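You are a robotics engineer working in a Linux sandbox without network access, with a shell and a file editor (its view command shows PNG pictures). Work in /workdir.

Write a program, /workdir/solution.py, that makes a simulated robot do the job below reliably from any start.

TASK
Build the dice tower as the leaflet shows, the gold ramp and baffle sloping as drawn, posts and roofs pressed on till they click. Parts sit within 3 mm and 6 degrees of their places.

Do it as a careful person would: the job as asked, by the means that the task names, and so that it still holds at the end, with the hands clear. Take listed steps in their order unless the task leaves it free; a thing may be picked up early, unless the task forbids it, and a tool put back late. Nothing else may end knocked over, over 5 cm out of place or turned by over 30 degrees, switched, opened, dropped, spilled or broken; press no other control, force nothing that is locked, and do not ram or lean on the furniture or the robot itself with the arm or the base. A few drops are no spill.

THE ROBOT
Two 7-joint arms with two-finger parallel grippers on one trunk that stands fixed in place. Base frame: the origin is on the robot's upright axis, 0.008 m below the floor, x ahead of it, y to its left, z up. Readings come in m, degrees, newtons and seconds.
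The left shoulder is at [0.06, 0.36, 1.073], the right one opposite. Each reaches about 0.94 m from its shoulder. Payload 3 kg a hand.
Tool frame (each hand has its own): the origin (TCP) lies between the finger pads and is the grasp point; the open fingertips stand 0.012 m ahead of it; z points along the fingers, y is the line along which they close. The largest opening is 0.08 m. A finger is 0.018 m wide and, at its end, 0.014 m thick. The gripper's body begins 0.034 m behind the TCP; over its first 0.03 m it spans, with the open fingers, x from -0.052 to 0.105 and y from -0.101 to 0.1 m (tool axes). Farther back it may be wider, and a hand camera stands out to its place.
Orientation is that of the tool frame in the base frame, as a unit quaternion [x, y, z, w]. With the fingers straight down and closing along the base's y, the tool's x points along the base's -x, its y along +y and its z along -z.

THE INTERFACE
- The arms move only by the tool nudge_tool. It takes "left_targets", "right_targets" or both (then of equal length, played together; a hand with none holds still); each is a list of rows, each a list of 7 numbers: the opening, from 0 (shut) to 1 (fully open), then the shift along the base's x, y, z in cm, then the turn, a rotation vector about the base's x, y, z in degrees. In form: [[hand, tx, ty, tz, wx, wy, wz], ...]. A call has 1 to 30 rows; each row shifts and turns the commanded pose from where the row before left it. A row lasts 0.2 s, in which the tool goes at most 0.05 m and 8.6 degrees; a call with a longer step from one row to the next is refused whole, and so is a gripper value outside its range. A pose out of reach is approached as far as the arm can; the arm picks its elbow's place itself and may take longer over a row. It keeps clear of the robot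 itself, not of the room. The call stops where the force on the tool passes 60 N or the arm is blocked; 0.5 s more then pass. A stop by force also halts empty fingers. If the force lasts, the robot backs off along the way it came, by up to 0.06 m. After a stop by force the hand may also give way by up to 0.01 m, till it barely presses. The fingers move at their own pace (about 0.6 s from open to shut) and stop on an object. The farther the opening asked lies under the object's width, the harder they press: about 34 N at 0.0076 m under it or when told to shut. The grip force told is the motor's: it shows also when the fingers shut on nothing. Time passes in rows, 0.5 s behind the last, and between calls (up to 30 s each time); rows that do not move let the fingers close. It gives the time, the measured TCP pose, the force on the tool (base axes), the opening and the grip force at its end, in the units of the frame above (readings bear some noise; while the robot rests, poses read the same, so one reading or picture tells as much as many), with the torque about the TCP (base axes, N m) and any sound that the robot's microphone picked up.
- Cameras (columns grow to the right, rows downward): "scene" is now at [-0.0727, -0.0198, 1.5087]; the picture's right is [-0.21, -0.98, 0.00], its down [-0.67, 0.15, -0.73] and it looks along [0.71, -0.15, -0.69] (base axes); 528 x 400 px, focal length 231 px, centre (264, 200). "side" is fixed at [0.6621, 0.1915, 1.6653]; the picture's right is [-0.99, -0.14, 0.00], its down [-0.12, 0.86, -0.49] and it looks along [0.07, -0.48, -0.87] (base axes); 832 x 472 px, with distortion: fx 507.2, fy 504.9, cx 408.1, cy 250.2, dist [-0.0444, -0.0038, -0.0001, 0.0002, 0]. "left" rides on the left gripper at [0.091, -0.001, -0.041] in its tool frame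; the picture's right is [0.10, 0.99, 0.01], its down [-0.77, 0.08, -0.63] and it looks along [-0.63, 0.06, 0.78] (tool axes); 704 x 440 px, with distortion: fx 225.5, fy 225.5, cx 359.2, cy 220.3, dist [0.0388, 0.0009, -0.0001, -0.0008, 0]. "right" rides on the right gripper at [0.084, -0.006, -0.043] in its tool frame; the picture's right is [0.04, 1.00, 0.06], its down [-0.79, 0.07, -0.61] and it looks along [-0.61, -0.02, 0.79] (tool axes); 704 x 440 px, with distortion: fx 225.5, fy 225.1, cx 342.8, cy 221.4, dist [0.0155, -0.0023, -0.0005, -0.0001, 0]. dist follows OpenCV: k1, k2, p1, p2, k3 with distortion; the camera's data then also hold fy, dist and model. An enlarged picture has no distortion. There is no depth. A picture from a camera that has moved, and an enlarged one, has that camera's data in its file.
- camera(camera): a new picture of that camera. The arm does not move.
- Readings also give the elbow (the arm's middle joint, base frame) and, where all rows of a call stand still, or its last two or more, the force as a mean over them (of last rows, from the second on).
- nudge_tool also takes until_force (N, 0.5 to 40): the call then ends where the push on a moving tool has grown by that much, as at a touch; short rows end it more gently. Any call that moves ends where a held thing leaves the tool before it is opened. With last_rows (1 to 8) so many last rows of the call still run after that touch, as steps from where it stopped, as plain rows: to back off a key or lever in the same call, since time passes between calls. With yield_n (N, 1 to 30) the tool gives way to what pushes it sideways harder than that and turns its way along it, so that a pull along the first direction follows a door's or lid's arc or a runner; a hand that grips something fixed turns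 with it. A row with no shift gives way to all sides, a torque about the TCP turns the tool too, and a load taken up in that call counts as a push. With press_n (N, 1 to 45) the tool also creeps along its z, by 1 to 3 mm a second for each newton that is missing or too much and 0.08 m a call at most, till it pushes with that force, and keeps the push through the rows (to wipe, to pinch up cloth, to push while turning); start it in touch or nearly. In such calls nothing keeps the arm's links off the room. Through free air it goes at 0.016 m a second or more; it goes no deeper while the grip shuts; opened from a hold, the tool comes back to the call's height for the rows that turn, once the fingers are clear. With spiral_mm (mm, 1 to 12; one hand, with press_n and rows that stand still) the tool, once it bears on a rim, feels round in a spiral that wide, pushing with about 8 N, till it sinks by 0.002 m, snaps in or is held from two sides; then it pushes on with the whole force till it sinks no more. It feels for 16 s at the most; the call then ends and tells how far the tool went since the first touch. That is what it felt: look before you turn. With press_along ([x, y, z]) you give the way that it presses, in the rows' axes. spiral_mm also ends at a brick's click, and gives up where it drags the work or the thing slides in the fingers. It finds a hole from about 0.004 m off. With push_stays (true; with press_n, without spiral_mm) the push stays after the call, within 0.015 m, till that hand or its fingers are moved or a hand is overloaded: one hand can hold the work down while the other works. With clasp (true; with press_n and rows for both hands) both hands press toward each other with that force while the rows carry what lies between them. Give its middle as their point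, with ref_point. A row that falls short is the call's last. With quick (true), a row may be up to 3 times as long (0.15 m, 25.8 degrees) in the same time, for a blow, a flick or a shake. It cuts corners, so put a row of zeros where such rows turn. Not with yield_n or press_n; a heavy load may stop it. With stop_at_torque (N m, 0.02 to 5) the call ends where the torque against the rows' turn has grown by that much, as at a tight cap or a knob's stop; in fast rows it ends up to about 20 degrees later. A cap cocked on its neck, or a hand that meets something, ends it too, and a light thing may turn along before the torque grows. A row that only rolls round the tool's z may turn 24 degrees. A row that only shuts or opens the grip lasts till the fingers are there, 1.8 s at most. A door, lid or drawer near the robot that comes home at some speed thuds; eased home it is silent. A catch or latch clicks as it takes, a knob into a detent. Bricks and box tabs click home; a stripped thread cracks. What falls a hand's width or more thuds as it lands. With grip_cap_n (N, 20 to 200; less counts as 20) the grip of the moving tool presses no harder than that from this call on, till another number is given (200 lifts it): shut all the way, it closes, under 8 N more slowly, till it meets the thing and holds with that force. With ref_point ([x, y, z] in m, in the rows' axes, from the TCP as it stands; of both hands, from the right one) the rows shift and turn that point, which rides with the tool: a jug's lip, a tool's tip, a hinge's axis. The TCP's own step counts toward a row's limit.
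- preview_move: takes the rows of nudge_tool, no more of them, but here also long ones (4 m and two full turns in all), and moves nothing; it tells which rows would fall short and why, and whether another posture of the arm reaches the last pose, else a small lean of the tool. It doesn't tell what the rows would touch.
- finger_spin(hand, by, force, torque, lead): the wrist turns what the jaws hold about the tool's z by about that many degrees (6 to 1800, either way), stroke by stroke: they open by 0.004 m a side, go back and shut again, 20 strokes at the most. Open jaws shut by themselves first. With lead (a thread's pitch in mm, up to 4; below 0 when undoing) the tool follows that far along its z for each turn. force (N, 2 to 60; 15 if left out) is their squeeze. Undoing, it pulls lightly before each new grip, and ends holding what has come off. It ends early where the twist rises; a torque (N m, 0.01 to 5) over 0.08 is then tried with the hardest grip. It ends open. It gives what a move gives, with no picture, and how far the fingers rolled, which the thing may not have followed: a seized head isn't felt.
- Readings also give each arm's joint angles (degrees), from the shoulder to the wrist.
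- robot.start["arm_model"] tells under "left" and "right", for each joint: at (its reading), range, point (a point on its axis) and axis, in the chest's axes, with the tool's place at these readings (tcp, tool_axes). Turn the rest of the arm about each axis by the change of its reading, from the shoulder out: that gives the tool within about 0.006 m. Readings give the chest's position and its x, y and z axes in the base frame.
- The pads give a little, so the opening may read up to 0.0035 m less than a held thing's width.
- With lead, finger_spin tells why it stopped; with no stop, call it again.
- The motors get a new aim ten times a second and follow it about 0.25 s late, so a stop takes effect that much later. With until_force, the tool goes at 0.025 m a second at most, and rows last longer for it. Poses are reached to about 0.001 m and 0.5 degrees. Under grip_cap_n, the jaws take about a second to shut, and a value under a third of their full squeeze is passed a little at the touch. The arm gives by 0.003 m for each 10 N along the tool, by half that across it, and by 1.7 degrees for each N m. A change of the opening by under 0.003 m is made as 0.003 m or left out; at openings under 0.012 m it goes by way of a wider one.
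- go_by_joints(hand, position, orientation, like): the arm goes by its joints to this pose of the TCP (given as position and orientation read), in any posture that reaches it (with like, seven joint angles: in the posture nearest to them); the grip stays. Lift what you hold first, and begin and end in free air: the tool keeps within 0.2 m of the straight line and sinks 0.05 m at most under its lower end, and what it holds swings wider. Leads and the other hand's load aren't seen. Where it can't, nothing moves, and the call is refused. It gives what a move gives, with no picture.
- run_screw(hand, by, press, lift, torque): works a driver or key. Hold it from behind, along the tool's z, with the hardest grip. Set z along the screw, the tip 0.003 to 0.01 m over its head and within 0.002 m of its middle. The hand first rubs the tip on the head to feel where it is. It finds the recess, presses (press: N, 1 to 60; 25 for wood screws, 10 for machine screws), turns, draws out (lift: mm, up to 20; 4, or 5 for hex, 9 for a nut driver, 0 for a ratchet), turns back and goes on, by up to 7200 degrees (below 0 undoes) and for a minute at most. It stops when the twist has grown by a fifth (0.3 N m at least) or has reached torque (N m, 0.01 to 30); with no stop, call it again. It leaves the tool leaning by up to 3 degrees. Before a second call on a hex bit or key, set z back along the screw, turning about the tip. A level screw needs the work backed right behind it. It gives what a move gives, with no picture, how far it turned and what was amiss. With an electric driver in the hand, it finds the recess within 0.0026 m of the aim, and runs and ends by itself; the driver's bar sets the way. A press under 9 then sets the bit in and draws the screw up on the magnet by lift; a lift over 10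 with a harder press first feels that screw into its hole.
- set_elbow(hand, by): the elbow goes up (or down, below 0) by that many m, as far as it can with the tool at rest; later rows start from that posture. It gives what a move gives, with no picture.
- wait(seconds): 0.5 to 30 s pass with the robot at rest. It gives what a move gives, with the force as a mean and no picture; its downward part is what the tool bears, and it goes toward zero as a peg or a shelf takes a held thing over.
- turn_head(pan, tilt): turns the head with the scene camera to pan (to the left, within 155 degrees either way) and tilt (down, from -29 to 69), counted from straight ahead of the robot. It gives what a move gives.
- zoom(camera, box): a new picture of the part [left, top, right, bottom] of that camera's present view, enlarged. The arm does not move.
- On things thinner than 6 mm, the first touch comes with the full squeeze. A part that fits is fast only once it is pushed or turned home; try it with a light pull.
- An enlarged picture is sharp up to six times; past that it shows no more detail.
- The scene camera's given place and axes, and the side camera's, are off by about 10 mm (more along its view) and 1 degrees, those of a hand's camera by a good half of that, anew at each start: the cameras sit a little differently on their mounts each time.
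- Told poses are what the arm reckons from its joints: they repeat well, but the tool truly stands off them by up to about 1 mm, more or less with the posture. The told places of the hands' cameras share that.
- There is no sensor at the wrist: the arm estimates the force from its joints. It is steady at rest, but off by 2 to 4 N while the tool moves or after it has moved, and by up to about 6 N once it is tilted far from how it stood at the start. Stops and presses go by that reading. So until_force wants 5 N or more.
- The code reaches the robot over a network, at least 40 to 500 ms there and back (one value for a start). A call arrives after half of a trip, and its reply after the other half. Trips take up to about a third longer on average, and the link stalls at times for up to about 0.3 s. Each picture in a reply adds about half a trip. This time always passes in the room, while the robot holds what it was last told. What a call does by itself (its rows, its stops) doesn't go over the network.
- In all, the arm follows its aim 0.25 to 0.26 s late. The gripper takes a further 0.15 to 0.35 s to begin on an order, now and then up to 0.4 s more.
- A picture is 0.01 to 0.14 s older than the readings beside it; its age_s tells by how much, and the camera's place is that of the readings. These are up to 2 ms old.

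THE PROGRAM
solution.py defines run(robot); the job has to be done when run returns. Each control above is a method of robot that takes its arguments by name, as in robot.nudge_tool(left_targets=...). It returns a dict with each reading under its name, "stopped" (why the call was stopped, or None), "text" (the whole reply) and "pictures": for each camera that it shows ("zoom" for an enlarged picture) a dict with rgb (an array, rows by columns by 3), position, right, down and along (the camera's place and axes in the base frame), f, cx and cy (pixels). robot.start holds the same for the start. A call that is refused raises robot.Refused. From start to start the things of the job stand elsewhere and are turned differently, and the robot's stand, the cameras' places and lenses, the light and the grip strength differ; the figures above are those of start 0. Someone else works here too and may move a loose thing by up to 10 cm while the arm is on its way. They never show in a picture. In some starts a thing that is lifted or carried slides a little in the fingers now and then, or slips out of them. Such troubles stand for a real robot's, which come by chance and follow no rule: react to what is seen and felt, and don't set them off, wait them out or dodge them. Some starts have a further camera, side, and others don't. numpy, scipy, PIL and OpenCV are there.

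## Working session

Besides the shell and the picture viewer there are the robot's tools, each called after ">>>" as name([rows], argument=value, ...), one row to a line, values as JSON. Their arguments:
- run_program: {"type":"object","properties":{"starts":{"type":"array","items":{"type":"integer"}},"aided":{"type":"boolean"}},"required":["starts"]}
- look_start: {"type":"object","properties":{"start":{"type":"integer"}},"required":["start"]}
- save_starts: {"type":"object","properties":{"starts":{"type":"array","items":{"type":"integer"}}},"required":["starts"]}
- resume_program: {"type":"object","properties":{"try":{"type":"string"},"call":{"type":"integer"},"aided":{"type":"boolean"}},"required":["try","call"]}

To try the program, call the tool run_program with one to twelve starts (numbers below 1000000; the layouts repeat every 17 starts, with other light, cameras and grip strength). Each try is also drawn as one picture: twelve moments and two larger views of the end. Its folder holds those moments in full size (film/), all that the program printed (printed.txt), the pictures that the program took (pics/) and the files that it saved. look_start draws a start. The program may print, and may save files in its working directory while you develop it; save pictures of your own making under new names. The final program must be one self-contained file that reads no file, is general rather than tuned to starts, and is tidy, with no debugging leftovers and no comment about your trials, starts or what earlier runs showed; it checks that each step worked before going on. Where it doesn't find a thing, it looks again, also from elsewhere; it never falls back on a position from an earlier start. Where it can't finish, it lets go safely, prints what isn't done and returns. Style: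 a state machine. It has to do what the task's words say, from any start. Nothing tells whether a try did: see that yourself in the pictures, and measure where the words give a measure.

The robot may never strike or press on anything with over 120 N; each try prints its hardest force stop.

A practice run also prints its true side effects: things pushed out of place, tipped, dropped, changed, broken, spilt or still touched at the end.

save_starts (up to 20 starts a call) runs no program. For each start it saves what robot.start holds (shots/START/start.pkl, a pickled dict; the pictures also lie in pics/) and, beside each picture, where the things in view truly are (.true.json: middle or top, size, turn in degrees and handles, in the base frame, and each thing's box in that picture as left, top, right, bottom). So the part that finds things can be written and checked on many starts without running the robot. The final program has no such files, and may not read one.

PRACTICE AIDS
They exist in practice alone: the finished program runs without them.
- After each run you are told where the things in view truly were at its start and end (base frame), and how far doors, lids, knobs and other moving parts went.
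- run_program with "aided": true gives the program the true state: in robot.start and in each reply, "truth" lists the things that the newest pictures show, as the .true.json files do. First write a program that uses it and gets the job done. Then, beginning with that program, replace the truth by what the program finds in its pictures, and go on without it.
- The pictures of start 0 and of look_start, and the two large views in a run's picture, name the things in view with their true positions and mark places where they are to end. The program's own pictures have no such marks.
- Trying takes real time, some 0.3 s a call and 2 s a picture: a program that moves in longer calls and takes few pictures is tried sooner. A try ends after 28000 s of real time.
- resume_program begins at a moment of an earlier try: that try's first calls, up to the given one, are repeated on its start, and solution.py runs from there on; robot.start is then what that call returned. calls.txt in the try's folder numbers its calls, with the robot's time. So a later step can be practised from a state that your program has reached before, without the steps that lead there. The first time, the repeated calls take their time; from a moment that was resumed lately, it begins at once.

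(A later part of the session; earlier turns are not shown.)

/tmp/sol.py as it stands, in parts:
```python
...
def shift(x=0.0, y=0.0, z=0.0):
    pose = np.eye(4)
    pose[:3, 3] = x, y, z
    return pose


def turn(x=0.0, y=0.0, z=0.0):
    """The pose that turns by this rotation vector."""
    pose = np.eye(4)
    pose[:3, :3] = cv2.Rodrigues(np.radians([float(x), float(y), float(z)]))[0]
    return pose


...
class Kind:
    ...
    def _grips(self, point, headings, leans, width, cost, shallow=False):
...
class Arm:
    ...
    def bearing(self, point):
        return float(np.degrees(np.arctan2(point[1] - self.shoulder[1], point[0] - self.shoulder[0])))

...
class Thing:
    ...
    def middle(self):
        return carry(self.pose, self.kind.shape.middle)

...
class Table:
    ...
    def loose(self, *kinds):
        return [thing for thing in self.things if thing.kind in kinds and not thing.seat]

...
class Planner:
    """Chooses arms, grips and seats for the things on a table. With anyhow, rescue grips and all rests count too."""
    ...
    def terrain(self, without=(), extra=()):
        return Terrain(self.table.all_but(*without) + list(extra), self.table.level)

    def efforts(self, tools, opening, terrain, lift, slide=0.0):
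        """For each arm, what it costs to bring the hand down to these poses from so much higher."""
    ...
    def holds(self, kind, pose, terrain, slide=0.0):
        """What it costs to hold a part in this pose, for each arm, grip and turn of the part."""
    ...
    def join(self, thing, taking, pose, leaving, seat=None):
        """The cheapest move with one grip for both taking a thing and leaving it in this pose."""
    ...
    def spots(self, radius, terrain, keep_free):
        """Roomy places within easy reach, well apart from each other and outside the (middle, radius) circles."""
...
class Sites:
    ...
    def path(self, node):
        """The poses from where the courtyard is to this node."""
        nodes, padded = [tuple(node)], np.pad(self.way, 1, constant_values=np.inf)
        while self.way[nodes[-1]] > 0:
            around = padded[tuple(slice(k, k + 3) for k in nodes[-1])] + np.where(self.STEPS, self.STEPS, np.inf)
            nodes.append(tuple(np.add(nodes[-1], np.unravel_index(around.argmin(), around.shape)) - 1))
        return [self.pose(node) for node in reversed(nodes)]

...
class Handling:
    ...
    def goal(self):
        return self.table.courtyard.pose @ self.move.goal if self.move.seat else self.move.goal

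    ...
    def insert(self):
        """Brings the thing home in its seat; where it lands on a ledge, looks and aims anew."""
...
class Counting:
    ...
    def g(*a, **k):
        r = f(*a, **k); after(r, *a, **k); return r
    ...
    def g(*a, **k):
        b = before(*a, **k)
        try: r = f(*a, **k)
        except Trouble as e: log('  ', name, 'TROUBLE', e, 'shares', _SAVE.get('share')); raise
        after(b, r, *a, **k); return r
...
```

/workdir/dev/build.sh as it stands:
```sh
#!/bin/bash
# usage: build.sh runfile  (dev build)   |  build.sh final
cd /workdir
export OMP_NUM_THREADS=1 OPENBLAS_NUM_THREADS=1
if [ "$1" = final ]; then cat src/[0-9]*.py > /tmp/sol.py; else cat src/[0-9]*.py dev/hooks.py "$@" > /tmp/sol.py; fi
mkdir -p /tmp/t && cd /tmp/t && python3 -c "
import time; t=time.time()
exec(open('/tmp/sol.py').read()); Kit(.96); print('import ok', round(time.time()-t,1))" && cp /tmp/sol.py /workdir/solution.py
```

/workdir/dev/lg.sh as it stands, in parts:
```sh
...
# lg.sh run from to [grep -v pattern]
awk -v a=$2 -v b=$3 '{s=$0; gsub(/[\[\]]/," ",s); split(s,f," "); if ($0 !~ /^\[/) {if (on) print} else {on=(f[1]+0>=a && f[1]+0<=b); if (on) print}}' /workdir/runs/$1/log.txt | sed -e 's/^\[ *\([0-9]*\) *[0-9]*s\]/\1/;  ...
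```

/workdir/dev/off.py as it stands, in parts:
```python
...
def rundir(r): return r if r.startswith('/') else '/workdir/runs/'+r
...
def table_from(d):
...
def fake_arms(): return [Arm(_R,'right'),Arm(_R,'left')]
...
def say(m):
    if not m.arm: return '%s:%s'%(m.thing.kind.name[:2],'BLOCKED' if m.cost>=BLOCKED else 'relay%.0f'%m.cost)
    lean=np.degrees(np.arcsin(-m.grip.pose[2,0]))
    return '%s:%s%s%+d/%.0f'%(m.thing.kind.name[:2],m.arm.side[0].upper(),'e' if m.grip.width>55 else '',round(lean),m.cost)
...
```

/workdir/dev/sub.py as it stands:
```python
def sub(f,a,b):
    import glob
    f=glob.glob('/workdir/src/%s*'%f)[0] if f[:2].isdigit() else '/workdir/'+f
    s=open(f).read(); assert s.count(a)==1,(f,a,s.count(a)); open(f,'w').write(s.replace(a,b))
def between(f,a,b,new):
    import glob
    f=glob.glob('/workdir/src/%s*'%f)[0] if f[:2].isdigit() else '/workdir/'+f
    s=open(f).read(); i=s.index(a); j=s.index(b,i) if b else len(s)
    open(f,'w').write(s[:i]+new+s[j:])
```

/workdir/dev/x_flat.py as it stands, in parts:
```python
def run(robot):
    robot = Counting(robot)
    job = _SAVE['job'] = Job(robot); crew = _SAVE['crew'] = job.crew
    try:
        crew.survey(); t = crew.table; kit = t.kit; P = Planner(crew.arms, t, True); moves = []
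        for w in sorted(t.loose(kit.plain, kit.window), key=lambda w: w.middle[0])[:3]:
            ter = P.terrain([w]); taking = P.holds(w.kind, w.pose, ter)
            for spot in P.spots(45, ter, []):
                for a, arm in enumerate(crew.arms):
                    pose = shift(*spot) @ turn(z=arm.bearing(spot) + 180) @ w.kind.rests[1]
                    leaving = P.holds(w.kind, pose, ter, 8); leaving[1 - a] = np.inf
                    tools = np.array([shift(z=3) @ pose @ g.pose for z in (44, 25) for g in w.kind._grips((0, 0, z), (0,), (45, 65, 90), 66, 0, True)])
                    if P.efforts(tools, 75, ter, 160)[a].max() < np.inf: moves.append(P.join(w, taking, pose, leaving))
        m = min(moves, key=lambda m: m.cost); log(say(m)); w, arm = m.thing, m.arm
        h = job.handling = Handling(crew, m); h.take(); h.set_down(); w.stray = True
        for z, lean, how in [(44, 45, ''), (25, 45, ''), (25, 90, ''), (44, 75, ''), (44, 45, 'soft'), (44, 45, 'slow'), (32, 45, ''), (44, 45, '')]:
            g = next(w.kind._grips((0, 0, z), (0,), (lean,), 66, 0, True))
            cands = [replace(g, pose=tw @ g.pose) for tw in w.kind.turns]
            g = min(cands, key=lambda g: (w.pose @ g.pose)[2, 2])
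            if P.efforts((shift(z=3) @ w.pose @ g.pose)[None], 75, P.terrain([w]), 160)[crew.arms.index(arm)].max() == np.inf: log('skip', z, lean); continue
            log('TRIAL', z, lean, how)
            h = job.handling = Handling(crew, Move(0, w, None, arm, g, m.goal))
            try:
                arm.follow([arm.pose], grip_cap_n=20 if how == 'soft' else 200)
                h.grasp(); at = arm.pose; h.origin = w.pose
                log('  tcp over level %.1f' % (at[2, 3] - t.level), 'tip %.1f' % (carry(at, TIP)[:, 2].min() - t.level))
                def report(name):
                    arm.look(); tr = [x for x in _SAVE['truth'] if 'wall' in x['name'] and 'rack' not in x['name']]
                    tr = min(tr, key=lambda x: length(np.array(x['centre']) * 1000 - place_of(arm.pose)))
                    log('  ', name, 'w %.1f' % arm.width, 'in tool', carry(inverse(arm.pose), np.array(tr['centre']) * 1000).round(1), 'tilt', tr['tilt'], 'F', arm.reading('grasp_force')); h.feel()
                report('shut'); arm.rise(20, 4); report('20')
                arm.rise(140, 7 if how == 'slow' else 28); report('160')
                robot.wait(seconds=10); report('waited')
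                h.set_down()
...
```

```bash
cd /workdir && python3 - <<'E'
import sys; sys.path.insert(0,'/workdir/dev')
from off import *
arms=fake_arms()
for r in ('023_start1','023_start9','023_start11','023_start7','023_start12','023_start13','023_start3'):
    d=pickle.load(open(rundir(r)+'/states.pkl','rb')); t=table_from(d[min(d)]); kit=t.kit; P=Planner(arms,t,True); moves=[]
    for w in sorted(t.loose(kit.plain, kit.window), key=lambda w: w.middle[0])[:4]:
        ter = P.terrain([w]); taking = P.holds(w.kind, w.pose, ter)
        for spot in P.spots(45, ter, []):
            for a, arm in enumerate(arms):
              for dy in (-30,0,30):
                pose = shift(*spot) @ turn(z=arm.bearing(spot) + 180+dy) @ w.kind.rests[1]
                tools = np.array([shift(z=3) @ pose @ g.pose for z in (44, 25) for g in w.kind._grips((0, 0, z), (0,), (45, 65, 90), 66, 0, True)])
                e=P.efforts(tools, 75, ter, 160)[a]
                if r.endswith('t1') and not moves and dy==0 and e.min()<np.inf: print(spot,a,e)
                if e.max() < np.inf:
                    leaving = P.holds(w.kind, pose, ter, 8); leaving[1 - a] = np.inf
                    moves.append(P.join(w, taking, pose, leaving))
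        if not moves: break
    if moves: m=min(moves,key=lambda m:m.cost); print(r,len(moves),say(m),m.arm and m.goal[:3,3])
E
```

```text
023_start1 14 pl:Re+35/17 [617.19 175.75 738.08]
023_start9 6 wi:Re+35/15 [636.93 123.92 739.11]
023_start11 2 pl:Re+35/15 [638.1  123.45 748.29]
023_start7 4 wi:BLOCKED None
023_start12 17 pl:Re+35/15 [646.48 119.63 735.99]
023_start13 4 wi:Le+35/15 [738.45 207.1  748.68]
023_start3 12 pl:Le+35/15 [ 648.82 -104.68  736.62]
```

```bash
cd /workdir && python3 - <<'E'
import sys; sys.path.insert(0,'/workdir/dev')
from sub import *
sub('dev/x_flat.py',"for a, arm in enumerate(crew.arms):","for (a, arm), dy in itertools.product(enumerate(crew.arms), (-30, 0, 30)):")
sub('dev/x_flat.py',"+ 180) @","+ 180 + dy) @")
sub('dev/x_flat.py',"[:3]:","[:4]:")
E
dev/build.sh dev/x_flat.py
```

```text
import ok 2.9
```

>>> run_program(starts=[1,11,12], aided=true)

```text
start 1: the program ran to its end; ended at 923 s after 320 calls; force stops 0; side effects: none; picture: runs/024_start1/film.png
truly, at the start (base frame, m): tower courtyard middle [0.784, -0.042, 0.75], turned -90.0 degrees; dice ramp middle [0.862, 0.29, 0.751], turned -48.0 degrees; gate wall middle [0.778, 0.162, 0.764], turned 96.0 degrees; window wall middle [0.735, 0.158, 0.764], turned 96.0 degrees; plain wall middle [0.738, -0.314, 0.764], turned 96.0 degrees; window wall middle [0.821, 0.167, 0.764], turned 96.0 degrees; plain wall middle [0.692, 0.154, 0.764], turned 96.0 degrees; window wall middle [0.823, -0.305, 0.764], turned -84.0 degrees; plain wall middle [0.781, -0.31, 0.764], turned 96.0 degrees; window wall middle [0.866, -0.301, 0.764], turned -84.0 degrees; dice baffle middle [0.662, 0.271, 0.75], turned -49.0 degrees; battlement crown middle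 [0.779, -0.455, 0.745], turned -98.0 degrees; grooved post middle [0.702, 0.055, 0.802], turned -84.0 degrees; grooved post middle [0.745, 0.059, 0.802], turned -84.0 degrees; grooved post middle [0.788, 0.063, 0.802], turned -84.0 degrees; grooved post middle [0.83, 0.067, 0.802], turned -84.0 degrees
truly, at the end (base frame, m): tower courtyard middle [0.784, -0.042, 0.75], turned -90.0 degrees; dice ramp middle [0.862, 0.29, 0.751], turned -48.0 degrees; gate wall middle [0.778, 0.162, 0.764], turned 96.0 degrees; window wall middle [0.735, 0.158, 0.764], turned 96.0 degrees; plain wall middle [0.738, -0.314, 0.764], turned 96.0 degrees; window wall middle [0.821, 0.167, 0.764], turned 96.0 degrees; plain wall middle [0.594, 0.17, 0.737], turned 104.0 degrees; window wall middle [0.823, -0.305, 0.764], turned -84.0 degrees; plain wall middle [0.781, -0.31, 0.764], turned 96.0 degrees; window wall middle [0.866, -0.301, 0.764], turned -84.0 degrees; dice baffle middle [0.662, 0.271, 0.75], turned -49.0 degrees; battlement crown middle [0.779, -0.455, 0.745], turned -98.0 degrees; grooved post middle [0.702, 0.055, 0.802], turned -84.0 degrees; grooved post middle [0.745, 0.059, 0.802], turned -84.0 degrees; grooved post middle [0.788, 0.063, 0.802], turned -84.0 degrees; grooved post middle [0.83, 0.067, 0.802], turned -84.0 degrees

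start 11: the program ran to its end; ended at 591 s after 285 calls; force stops 0; side effects: none; picture: runs/024_start11/film.png
truly, at the start (base frame, m): tower courtyard middle [0.754, -0.109, 0.76], turned -65.0 degrees; dice ramp middle [0.874, -0.229, 0.761], turned -114.0 degrees; gate wall middle [0.851, -0.365, 0.773], turned -89.0 degrees; window wall middle [0.726, -0.368, 0.773], turned -89.0 degrees; plain wall middle [0.757, 0.103, 0.773], turned -89.0 degrees; window wall middle [0.768, -0.367, 0.773], turned -89.0 degrees; plain wall middle [0.799, 0.104, 0.773], turned -89.0 degrees; window wall middle [0.84, 0.105, 0.773], turned -89.0 degrees; plain wall middle [0.715, 0.102, 0.773], turned -89.0 degrees; window wall middle [0.809, -0.366, 0.773], turned -89.0 degrees; dice baffle middle [0.652, 0.246, 0.76], turned -65.0 degrees; battlement crown middle [0.809, -0.53, 0.755], turned -115.0 degrees; grooved post middle [0.718, 0.002, 0.811], turned -89.0 degrees; grooved post middle [0.759, 0.003, 0.811], turned -89.0 degrees; grooved post middle [0.801, 0.004, 0.811], turned -89.0 degrees; grooved post middle [0.843, 0.005, 0.811], turned -89.0 degrees
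truly, at the end (base frame, m): tower courtyard middle [0.754, -0.109, 0.76], turned -65.0 degrees; dice ramp middle [0.874, -0.229, 0.761], turned -114.0 degrees; gate wall middle [0.851, -0.365, 0.773], turned -89.0 degrees; window wall middle [0.726, -0.368, 0.773], turned -89.0 degrees; plain wall middle [0.757, 0.103, 0.773], turned -89.0 degrees; window wall middle [0.768, -0.367, 0.773], turned -89.0 degrees; plain wall middle [0.799, 0.104, 0.773], turned -89.0 degrees; window wall middle [0.84, 0.105, 0.773], turned -89.0 degrees; plain wall middle [0.615, 0.121, 0.748], turned 102.0 degrees; window wall middle [0.809, -0.366, 0.773], turned -89.0 degrees; dice baffle middle [0.652, 0.246, 0.76], turned -65.0 degrees; battlement crown middle [0.809, -0.53, 0.755], turned -115.0 degrees; grooved post middle [0.718, 0.002, 0.811], turned -89.0 degrees; grooved post middle [0.759, 0.003, 0.811], turned -89.0 degrees; grooved post middle [0.801, 0.004, 0.811], turned -89.0 degrees; grooved post middle [0.843, 0.005, 0.811], turned -89.0 degrees

start 12: the program ran to its end; ended at 729 s after 283 calls; force stops 0; side effects: none; picture: runs/024_start12/film.png
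truly, at the start (base frame, m): tower courtyard middle [0.828, -0.161, 0.749], turned -83.0 degrees; dice ramp middle [0.911, 0.165, 0.75], turned -76.0 degrees; gate wall middle [0.791, -0.403, 0.762], turned -91.0 degrees; window wall middle [0.708, -0.401, 0.762], turned -91.0 degrees; plain wall middle [0.833, -0.404, 0.762], turned 89.0 degrees; window wall middle [0.75, -0.402, 0.762], turned -91.0 degrees; plain wall middle [0.761, 0.068, 0.762], turned -91.0 degrees; window wall middle [0.844, 0.066, 0.762], turned -91.0 degrees; plain wall middle [0.72, 0.069, 0.762], turned -91.0 degrees; window wall middle [0.803, 0.067, 0.762], turned 89.0 degrees; dice baffle middle [0.72, 0.211, 0.749], turned -129.0 degrees; battlement crown middle [0.63, -0.521, 0.744], turned -96.0 degrees; grooved post middle [0.717, -0.031, 0.799], turned -91.0 degrees; grooved post middle [0.759, -0.032, 0.799], turned -91.0 degrees; grooved post middle [0.8, -0.033, 0.799], turned -91.0 degrees; grooved post middle [0.842, -0.034, 0.799], turned -91.0 degrees
truly, at the end (base frame, m): tower courtyard middle [0.828, -0.161, 0.749], turned -83.0 degrees; dice ramp middle [0.911, 0.165, 0.75], turned -76.0 degrees; gate wall middle [0.791, -0.403, 0.762], turned -91.0 degrees; window wall middle [0.708, -0.401, 0.762], turned -91.0 degrees; plain wall middle [0.833, -0.404, 0.762], turned 89.0 degrees; window wall middle [0.75, -0.402, 0.762], turned -91.0 degrees; plain wall middle [0.761, 0.068, 0.762], turned -91.0 degrees; window wall middle [0.844, 0.066, 0.762], turned -91.0 degrees; plain wall middle [0.624, 0.117, 0.737], turned -80.0 degrees; window wall middle [0.803, 0.067, 0.762], turned 89.0 degrees; dice baffle middle [0.72, 0.211, 0.749], turned -129.0 degrees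; battlement crown middle [0.63, -0.521, 0.744], turned -96.0 degrees; grooved post middle [0.717, -0.031, 0.799], turned -91.0 degrees; grooved post middle [0.759, -0.032, 0.799], turned -91.0 degrees; grooved post middle [0.8, -0.033, 0.799], turned -91.0 degrees; grooved post middle [0.842, -0.034, 0.799], turned -91.0 degrees
```

```bash
cd /workdir && for s in 1 11 12; do echo == $s; grep -E "TRIAL|tcp over|shut| 20 w| 160 w|waited|TROUBLE|left the|skip|Error" runs/024_start$s/log.txt | sed -e 's/^\[[^]]*\] *//; s/  */ /g; s/in tool //; s/tcp over level//; s/\[ /[/g; s/ \]/]/g; s/ F .*//' | cut -c1-70 | awk '/TRIAL/{printf "\n"} {printf "%s | ", $0}'; echo; done
```

```text
== 1

TRIAL 44 45  |  15.5 tip 0.8 | shut w 63.4 [4.8 0.8 24.6] tilt 90 | 20 w 63.4 [5.8 0.4 24.1] tilt 90 | 160 w 63.4 [4.4 -0.2 24.9] tilt 87 | waited w 63.4 [4.4 -0.2 24.9] tilt 87 | 
TRIAL 25 45  |  15.5 tip 0.8 | shut w 63.4 [-8.6 0.7 11.4] tilt 90 | 20 w 63.4 [-8.6 0.1 10.5] tilt 90 | ! stopped in row 4 (right hand): the held thing left the tool; the com | 160 w 30.6 [-93.9 1.9 102.8] tilt 90 | TROUBLE the fingers do not hold the plain wall | 
TRIAL 25 90  |  12.5 tip 0.5 | shut w 63.5 [0.5 -0.6 11.1] tilt 90 | 20 w 63.5 [-0.2 0.4 10.6] tilt 90 | 160 w 63.5 [-0.3 0.2 10.9] tilt 90 | waited w 63.5 [-0.3 0.2 10.9] tilt 90 | 
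TRIAL 44 75  |  14.3 tip 0.4 | shut w 63.4 [16.1 0.3 17.7] tilt 90 | 20 w 63.4 [15. -0.2 17.7] tilt 90 | 160 w 63.4 [15.4 -0.6 18.2] tilt 90 | waited w 63.4 [15.4 -0.6 18.2] tilt 90 | 
TRIAL 44 45 soft |  15.1 tip 0.4 | shut w 63.7 [4.8 0.9 24.3] tilt 90 | 20 w 63.7 [5. -0.1 25.5] tilt 90 | 160 w 63.7 [6. 0.7 23.6] tilt 90 | waited w 63.7 [6. 0.7 23.6] tilt 90 | 
TRIAL 44 45 slow |  15.3 tip 0.5 | shut w 63.4 [4.9 0.3 24.4] tilt 90 | 20 w 63.4 [4.4 0.3 24.6] tilt 90 | 160 w 63.4 [6.3 0.9 24.4] tilt 90 | waited w 63.4 [4.9 0.7 24.5] tilt 90 | 
TRIAL 32 45  |  15.4 tip 0.7 | shut w 63.4 [-3.6 0.6 16.2] tilt 90 | 20 w 63.4 [-2.9 0.7 15.7] tilt 90 | 160 w 63.4 [-3.6 -0.4 15.1] tilt 90 | waited w 63.4 [-3.6 -0.4 15.1] tilt 90 | 
TRIAL 44 45  |  15.3 tip 0.6 | shut w 63.4 [5.1 -0. 24.7] tilt 90 | 20 w 63.4 [5.2 -0.1 24.1] tilt 90 | 160 w 63.4 [4.9 -0.2 24.] tilt 90 | waited w 63.4 [4.9 -0.2 24.] tilt 90 | 
== 11

TRIAL 44 45  |  16.2 tip 1.6 | shut w 61.3 [5. -0.8 23.6] tilt 90 | 20 w 61.3 [5.3 -0.6 24.6] tilt 90 | 160 w 61.3 [5.1 -0.3 24.2] tilt 90 | waited w 61.3 [5.2 -1.2 24.3] tilt 90 | 
TRIAL 25 45  |  16.1 tip 1.5 | shut w 61.3 [-6.9 -0.4 11.6] tilt 90 | 20 w 61.3 [-7.2 -0.5 11.7] tilt 90 | 160 w 61.3 [-6.9 -0.6 12.6] tilt 90 | waited w 61.3 [-7.6 -0.7 11.9] tilt 90 | 
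TRIAL 25 90  |  13.1 tip 1.1 | shut w 61.3 [2.1 -1.2 10.1] tilt 90 | 20 w 61.3 [2. -0.9 10.] tilt 90 | 160 w 61.3 [2.4 -1. 10.7] tilt 90 | waited w 61.3 [2.4 -1. 10.7] tilt 90 | 
TRIAL 44 75  |  15.2 tip 1.4 | shut w 61.2 [16.2 -1.3 17.] tilt 90 | 20 w 61.2 [16.8 -1.1 17.5] tilt 90 | 160 w 61.2 [16.5 -0.6 17.5] tilt 90 | waited w 61.2 [16.5 -0.6 17.5] tilt 90 | 
TRIAL 44 45 soft |  16.3 tip 1.7 | shut w 61.8 [5.6 -0.7 24.3] tilt 90 | 20 w 61.8 [5.6 -1.5 24.8] tilt 90 | 160 w 61.8 [5.8 -1.6 23.8] tilt 90 | waited w 61.8 [5.8 -1.6 23.8] tilt 90 | 
TRIAL 44 45 slow |  16.1 tip 1.5 | shut w 61.3 [5.7 -0.5 24.2] tilt 90 | 20 w 61.3 [5.7 -0.7 24.3] tilt 90 | 160 w 61.3 [5.1 -1.2 24.4] tilt 90 | waited w 61.3 [5.1 -1.2 24.4] tilt 90 | 
TRIAL 32 45  |  16.4 tip 1.7 | shut w 61.3 [-3.2 -0.5 15.7] tilt 90 | 20 w 61.3 [-3.7 -1.1 16.2] tilt 90 | 160 w 61.3 [-2.7 -0.5 15.9] tilt 90 | waited w 61.3 [-2.7 -0.5 15.9] tilt 90 | 
TRIAL 44 45  |  16.4 tip 1.8 | shut w 61.3 [5.1 -1.5 24.] tilt 90 | 20 w 61.3 [4.5 -1. 24.2] tilt 90 | 160 w 61.3 [6.1 -1.9 24.1] tilt 90 | waited w 61.3 [5.4 -1.9 24.8] tilt 90 | 
== 12

TRIAL 44 45  | grasp TROUBLE the fingers do not hold the plain wall shares [0.02 0.01 | TROUBLE the fingers do not hold the plain wall | skip 25 45 | 
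TRIAL 25 90  |  12.2 tip 0.1 | shut w 61.6 [0.7 0.8 9.7] tilt 90 | 20 w 61.6 [0.3 0.7 10.] tilt 90 | 160 w 61.6 [0.1 1. 9.9] tilt 90 | waited w 61.6 [0.1 1. 9.9] tilt 90 | 
TRIAL 44 75  |  13.8 tip -0.1 | shut w 61.2 [15.6 -1.2 15.9] tilt 90 | 20 w 61.2 [15. -1.2 16.] tilt 90 | 160 w 61.2 [15.6 -1. 16.7] tilt 90 | waited w 61.2 [15.6 -1. 16.7] tilt 90 | 
TRIAL 44 45 soft |  14.7 tip -0.0 | shut w 61.6 [5.3 -1.1 22.4] tilt 90 | 20 w 61.6 [5.7 -0.9 22.8] tilt 90 | 160 w 61.6 [5.3 -0.6 22.7] tilt 90 | waited w 61.6 [5.3 -0.6 22.7] tilt 90 | 
TRIAL 44 45 slow |  14.8 tip 0.0 | shut w 61.6 [6.4 -1.6 23.6] tilt 90 | 20 w 61.6 [6.2 -1.4 23.7] tilt 90 | 160 w 61.6 [6. -2.1 23.] tilt 90 | waited w 61.6 [6. -2.1 23.] tilt 90 | 
TRIAL 32 45  |  14.9 tip 0.2 | shut w 61.2 [-2.9 -0.5 14.7] tilt 90 | 20 w 61.2 [-3.2 -1.2 14.6] tilt 90 | 160 w 61.2 [-2.8 -2. 14.2] tilt 90 | waited w 61.2 [-2.8 -2. 14.2] tilt 90 | 
TRIAL 44 45  |  14.7 tip -0.0 | shut w 61.2 [5.4 -0.7 22.8] tilt 90 | 20 w 61.2 [5.4 -0.8 23.2] tilt 90 | 160 w 61.2 [5.8 -0.9 22.9] tilt 90 | waited w 61.2 [5.8 -0.9 22.9] tilt 90 | 
```

```bash
cd /workdir && cat dev/t_site.py dev/cshow.py | cut -c1-220; (timeout 570 python3 dev/t_rescue.py half 0 > /tmp/r0.txt 2>&1 &) ; timeout 570 python3 dev/t_rescue.py half 1 > /tmp/r1.txt 2>&1; sleep 5; cat /tmp/r0.txt /tmp/r1.txt | sort -n | cut -c1-150
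```

```text
exec(open('/workdir/dev/off.py').read())
arms=fake_arms()
def play(t,verbose=True):
    out=[]
    for _ in range(28):
        if not t.open_seats(): break
        m=next((m for m in Planner(arms,t).proposals() if m.arm),None)
        if m is None: out.append('STUCK'); break
        out.append(say(m)+('' if m.seat else '>drag%s'%(place_of(m.goal)-place_of(m.thing.pose))[:2].round() if not m.grip.width else '>aside%d'%tilt_of(m.goal)))
        m.thing.rack=None
        if m.seat: t.put_in(m.thing,m.seat)
        else:
            m.thing.pose=m.goal
            if 1<tilt_of(m.goal)<45:
                ax=m.goal[:3,2]; p=about(m.thing.middle,turn(*unit(np.cross(ax,UP))*tilt_of(m.goal)))@m.goal; m.thing.pose=settled(m.thing.kind.shape,shift(z=t.level-p[2,3])@p,t.level)
    return out
if __name__=='__main__':
  for n in map(int,sys.argv[1:]):
    t=layout(n); P=Planner(arms,t); t0=time.time(); S=Sites(P); path=S.best_path(); t1=time.time()
    Image.fromarray(topmap(t,[(p,(255,170,170)) for p in path[::3]]+[(path[-1],(200,0,0))],.5,str(n))).save('/tmp/site%02d.png'%n)
    pre=[]
    for x in S.in_the_way(path):
        m=P.route(x,keep_free=[(q,80) for p in path for q in carry(p, grid([-90, -45, 0], [0], [0]))]); pre.append(say(m)); x.pose=m.goal if m.arm else x.pose
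    p=path
    while len(p)>1:
        m,c=P.tow(p); pre.append('tow%d/%.0f'%(c,m.cost))
        if not c: break
        p=p[c:]; t.put_courtyard(p[0])
    print(n,'path',len(path),*pre,'|',*play(t),'%.0fs %.0fs'%(t1-t0,time.time()-t1),flush=True)
exec(open('/workdir/dev/off.py').read())
C=pickle.load(open('/workdir/dev/cases.pkl','rb'))
ims=[]
for k in map(int,sys.argv[1:]):
    c=C[k]; M=metas(c['run']); ns=[n for n in M if c['views'][0]<n<=c['views'][1]]; v=view_of(c['run'],ns[2],M)
    t=table_from(c['table']); x=t.things[c['index']]; im=draw(v,pairs_of([x]),pairs_of(t.all_but(x))); u=v.project(x.middle)
    im=cv2.getRectSubPix(im,(280,220),tuple(map(float,u)))[::-1,::-1].copy(); cv2.putText(im,'%d %s'%(k,c['name']),(3,14),0,.5,(255,255,0),1); ims.append(im)
tile(ims,5,'/tmp/v.png')
0 pl t90 h6 r681: *R-3/3>snatch90 *Le+45/19 44s
1 pl t67 h27 r684: wi:Le+10/52>0 *Le+45/18 2s
5 po t79 h37 r758: *R-50/11 1s
6 po t78 h31 r731: *R-60/13 1s
7 wi t13 h33 r765: *R+10/0 1s
8 cr t43 h41 r674: *R+20/2 0s
9 pl t13 h33 r696: *R+0/1 0s
10 pl t3 h27 r677: *L+0/1 1s
11 po t90 h23 r774: pl:Re+15/45>0 ga:Re-30/49>0 *L-85/26>90 *L+45/11 34s
12 ro t90 h12 r633: *R-90/33>30 *R+0/0 78s
14 po t90 h23 r746: pl:Re+15/45>0 ga:Re-35/53>0 wi:Le+25/48>0 *L+50/11 13s
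16 wi t100 h10 r736: *Re-35/12>snatch89 *Le+40/16 42s
20 wi t90 h2 r678: *Re-90/59>90 *Re+45/15 28s
22 po t90 h8 r737: *R+40/13 4s
24 pl t67 h24 r755: *Re-50/13 13s
30 po t90 h8 r661: *R-90/28>90 *R+45/11 7s
34 po t90 h24 r820: *R+84/2>snatch89 *R-90/25>90 *R+45/11 68s
36 wi t90 h2 r663: *Le+45/15 19s
40 wi t11 h34 r731: *L-10/0 1s
46 pl t16 h36 r766: *L+10/2 1s
48 ba t13 h25 r669: *R+8/1>snatch1 >slide *L+0/14>0 *R+5/2 39s
50 wi t90 h2 r588: *Le+40/16 17s
60 po t100 h18 r642: *R+50/14 4s
64 po t90 h9 r637: *R+35/12 4s
66 pl t90 h2 r606: *Re-90/61>90 *Re+45/16 32s
70 pl t92 h36 r781: *R+2/1>snatch91 *Re+40/16 44s
74 po t90 h23 r700: *R-80/34>90 *R+45/11 7s
76 wi t91 h35 r660: *R+4/0>snatch94 *Re+45/15 37s
```

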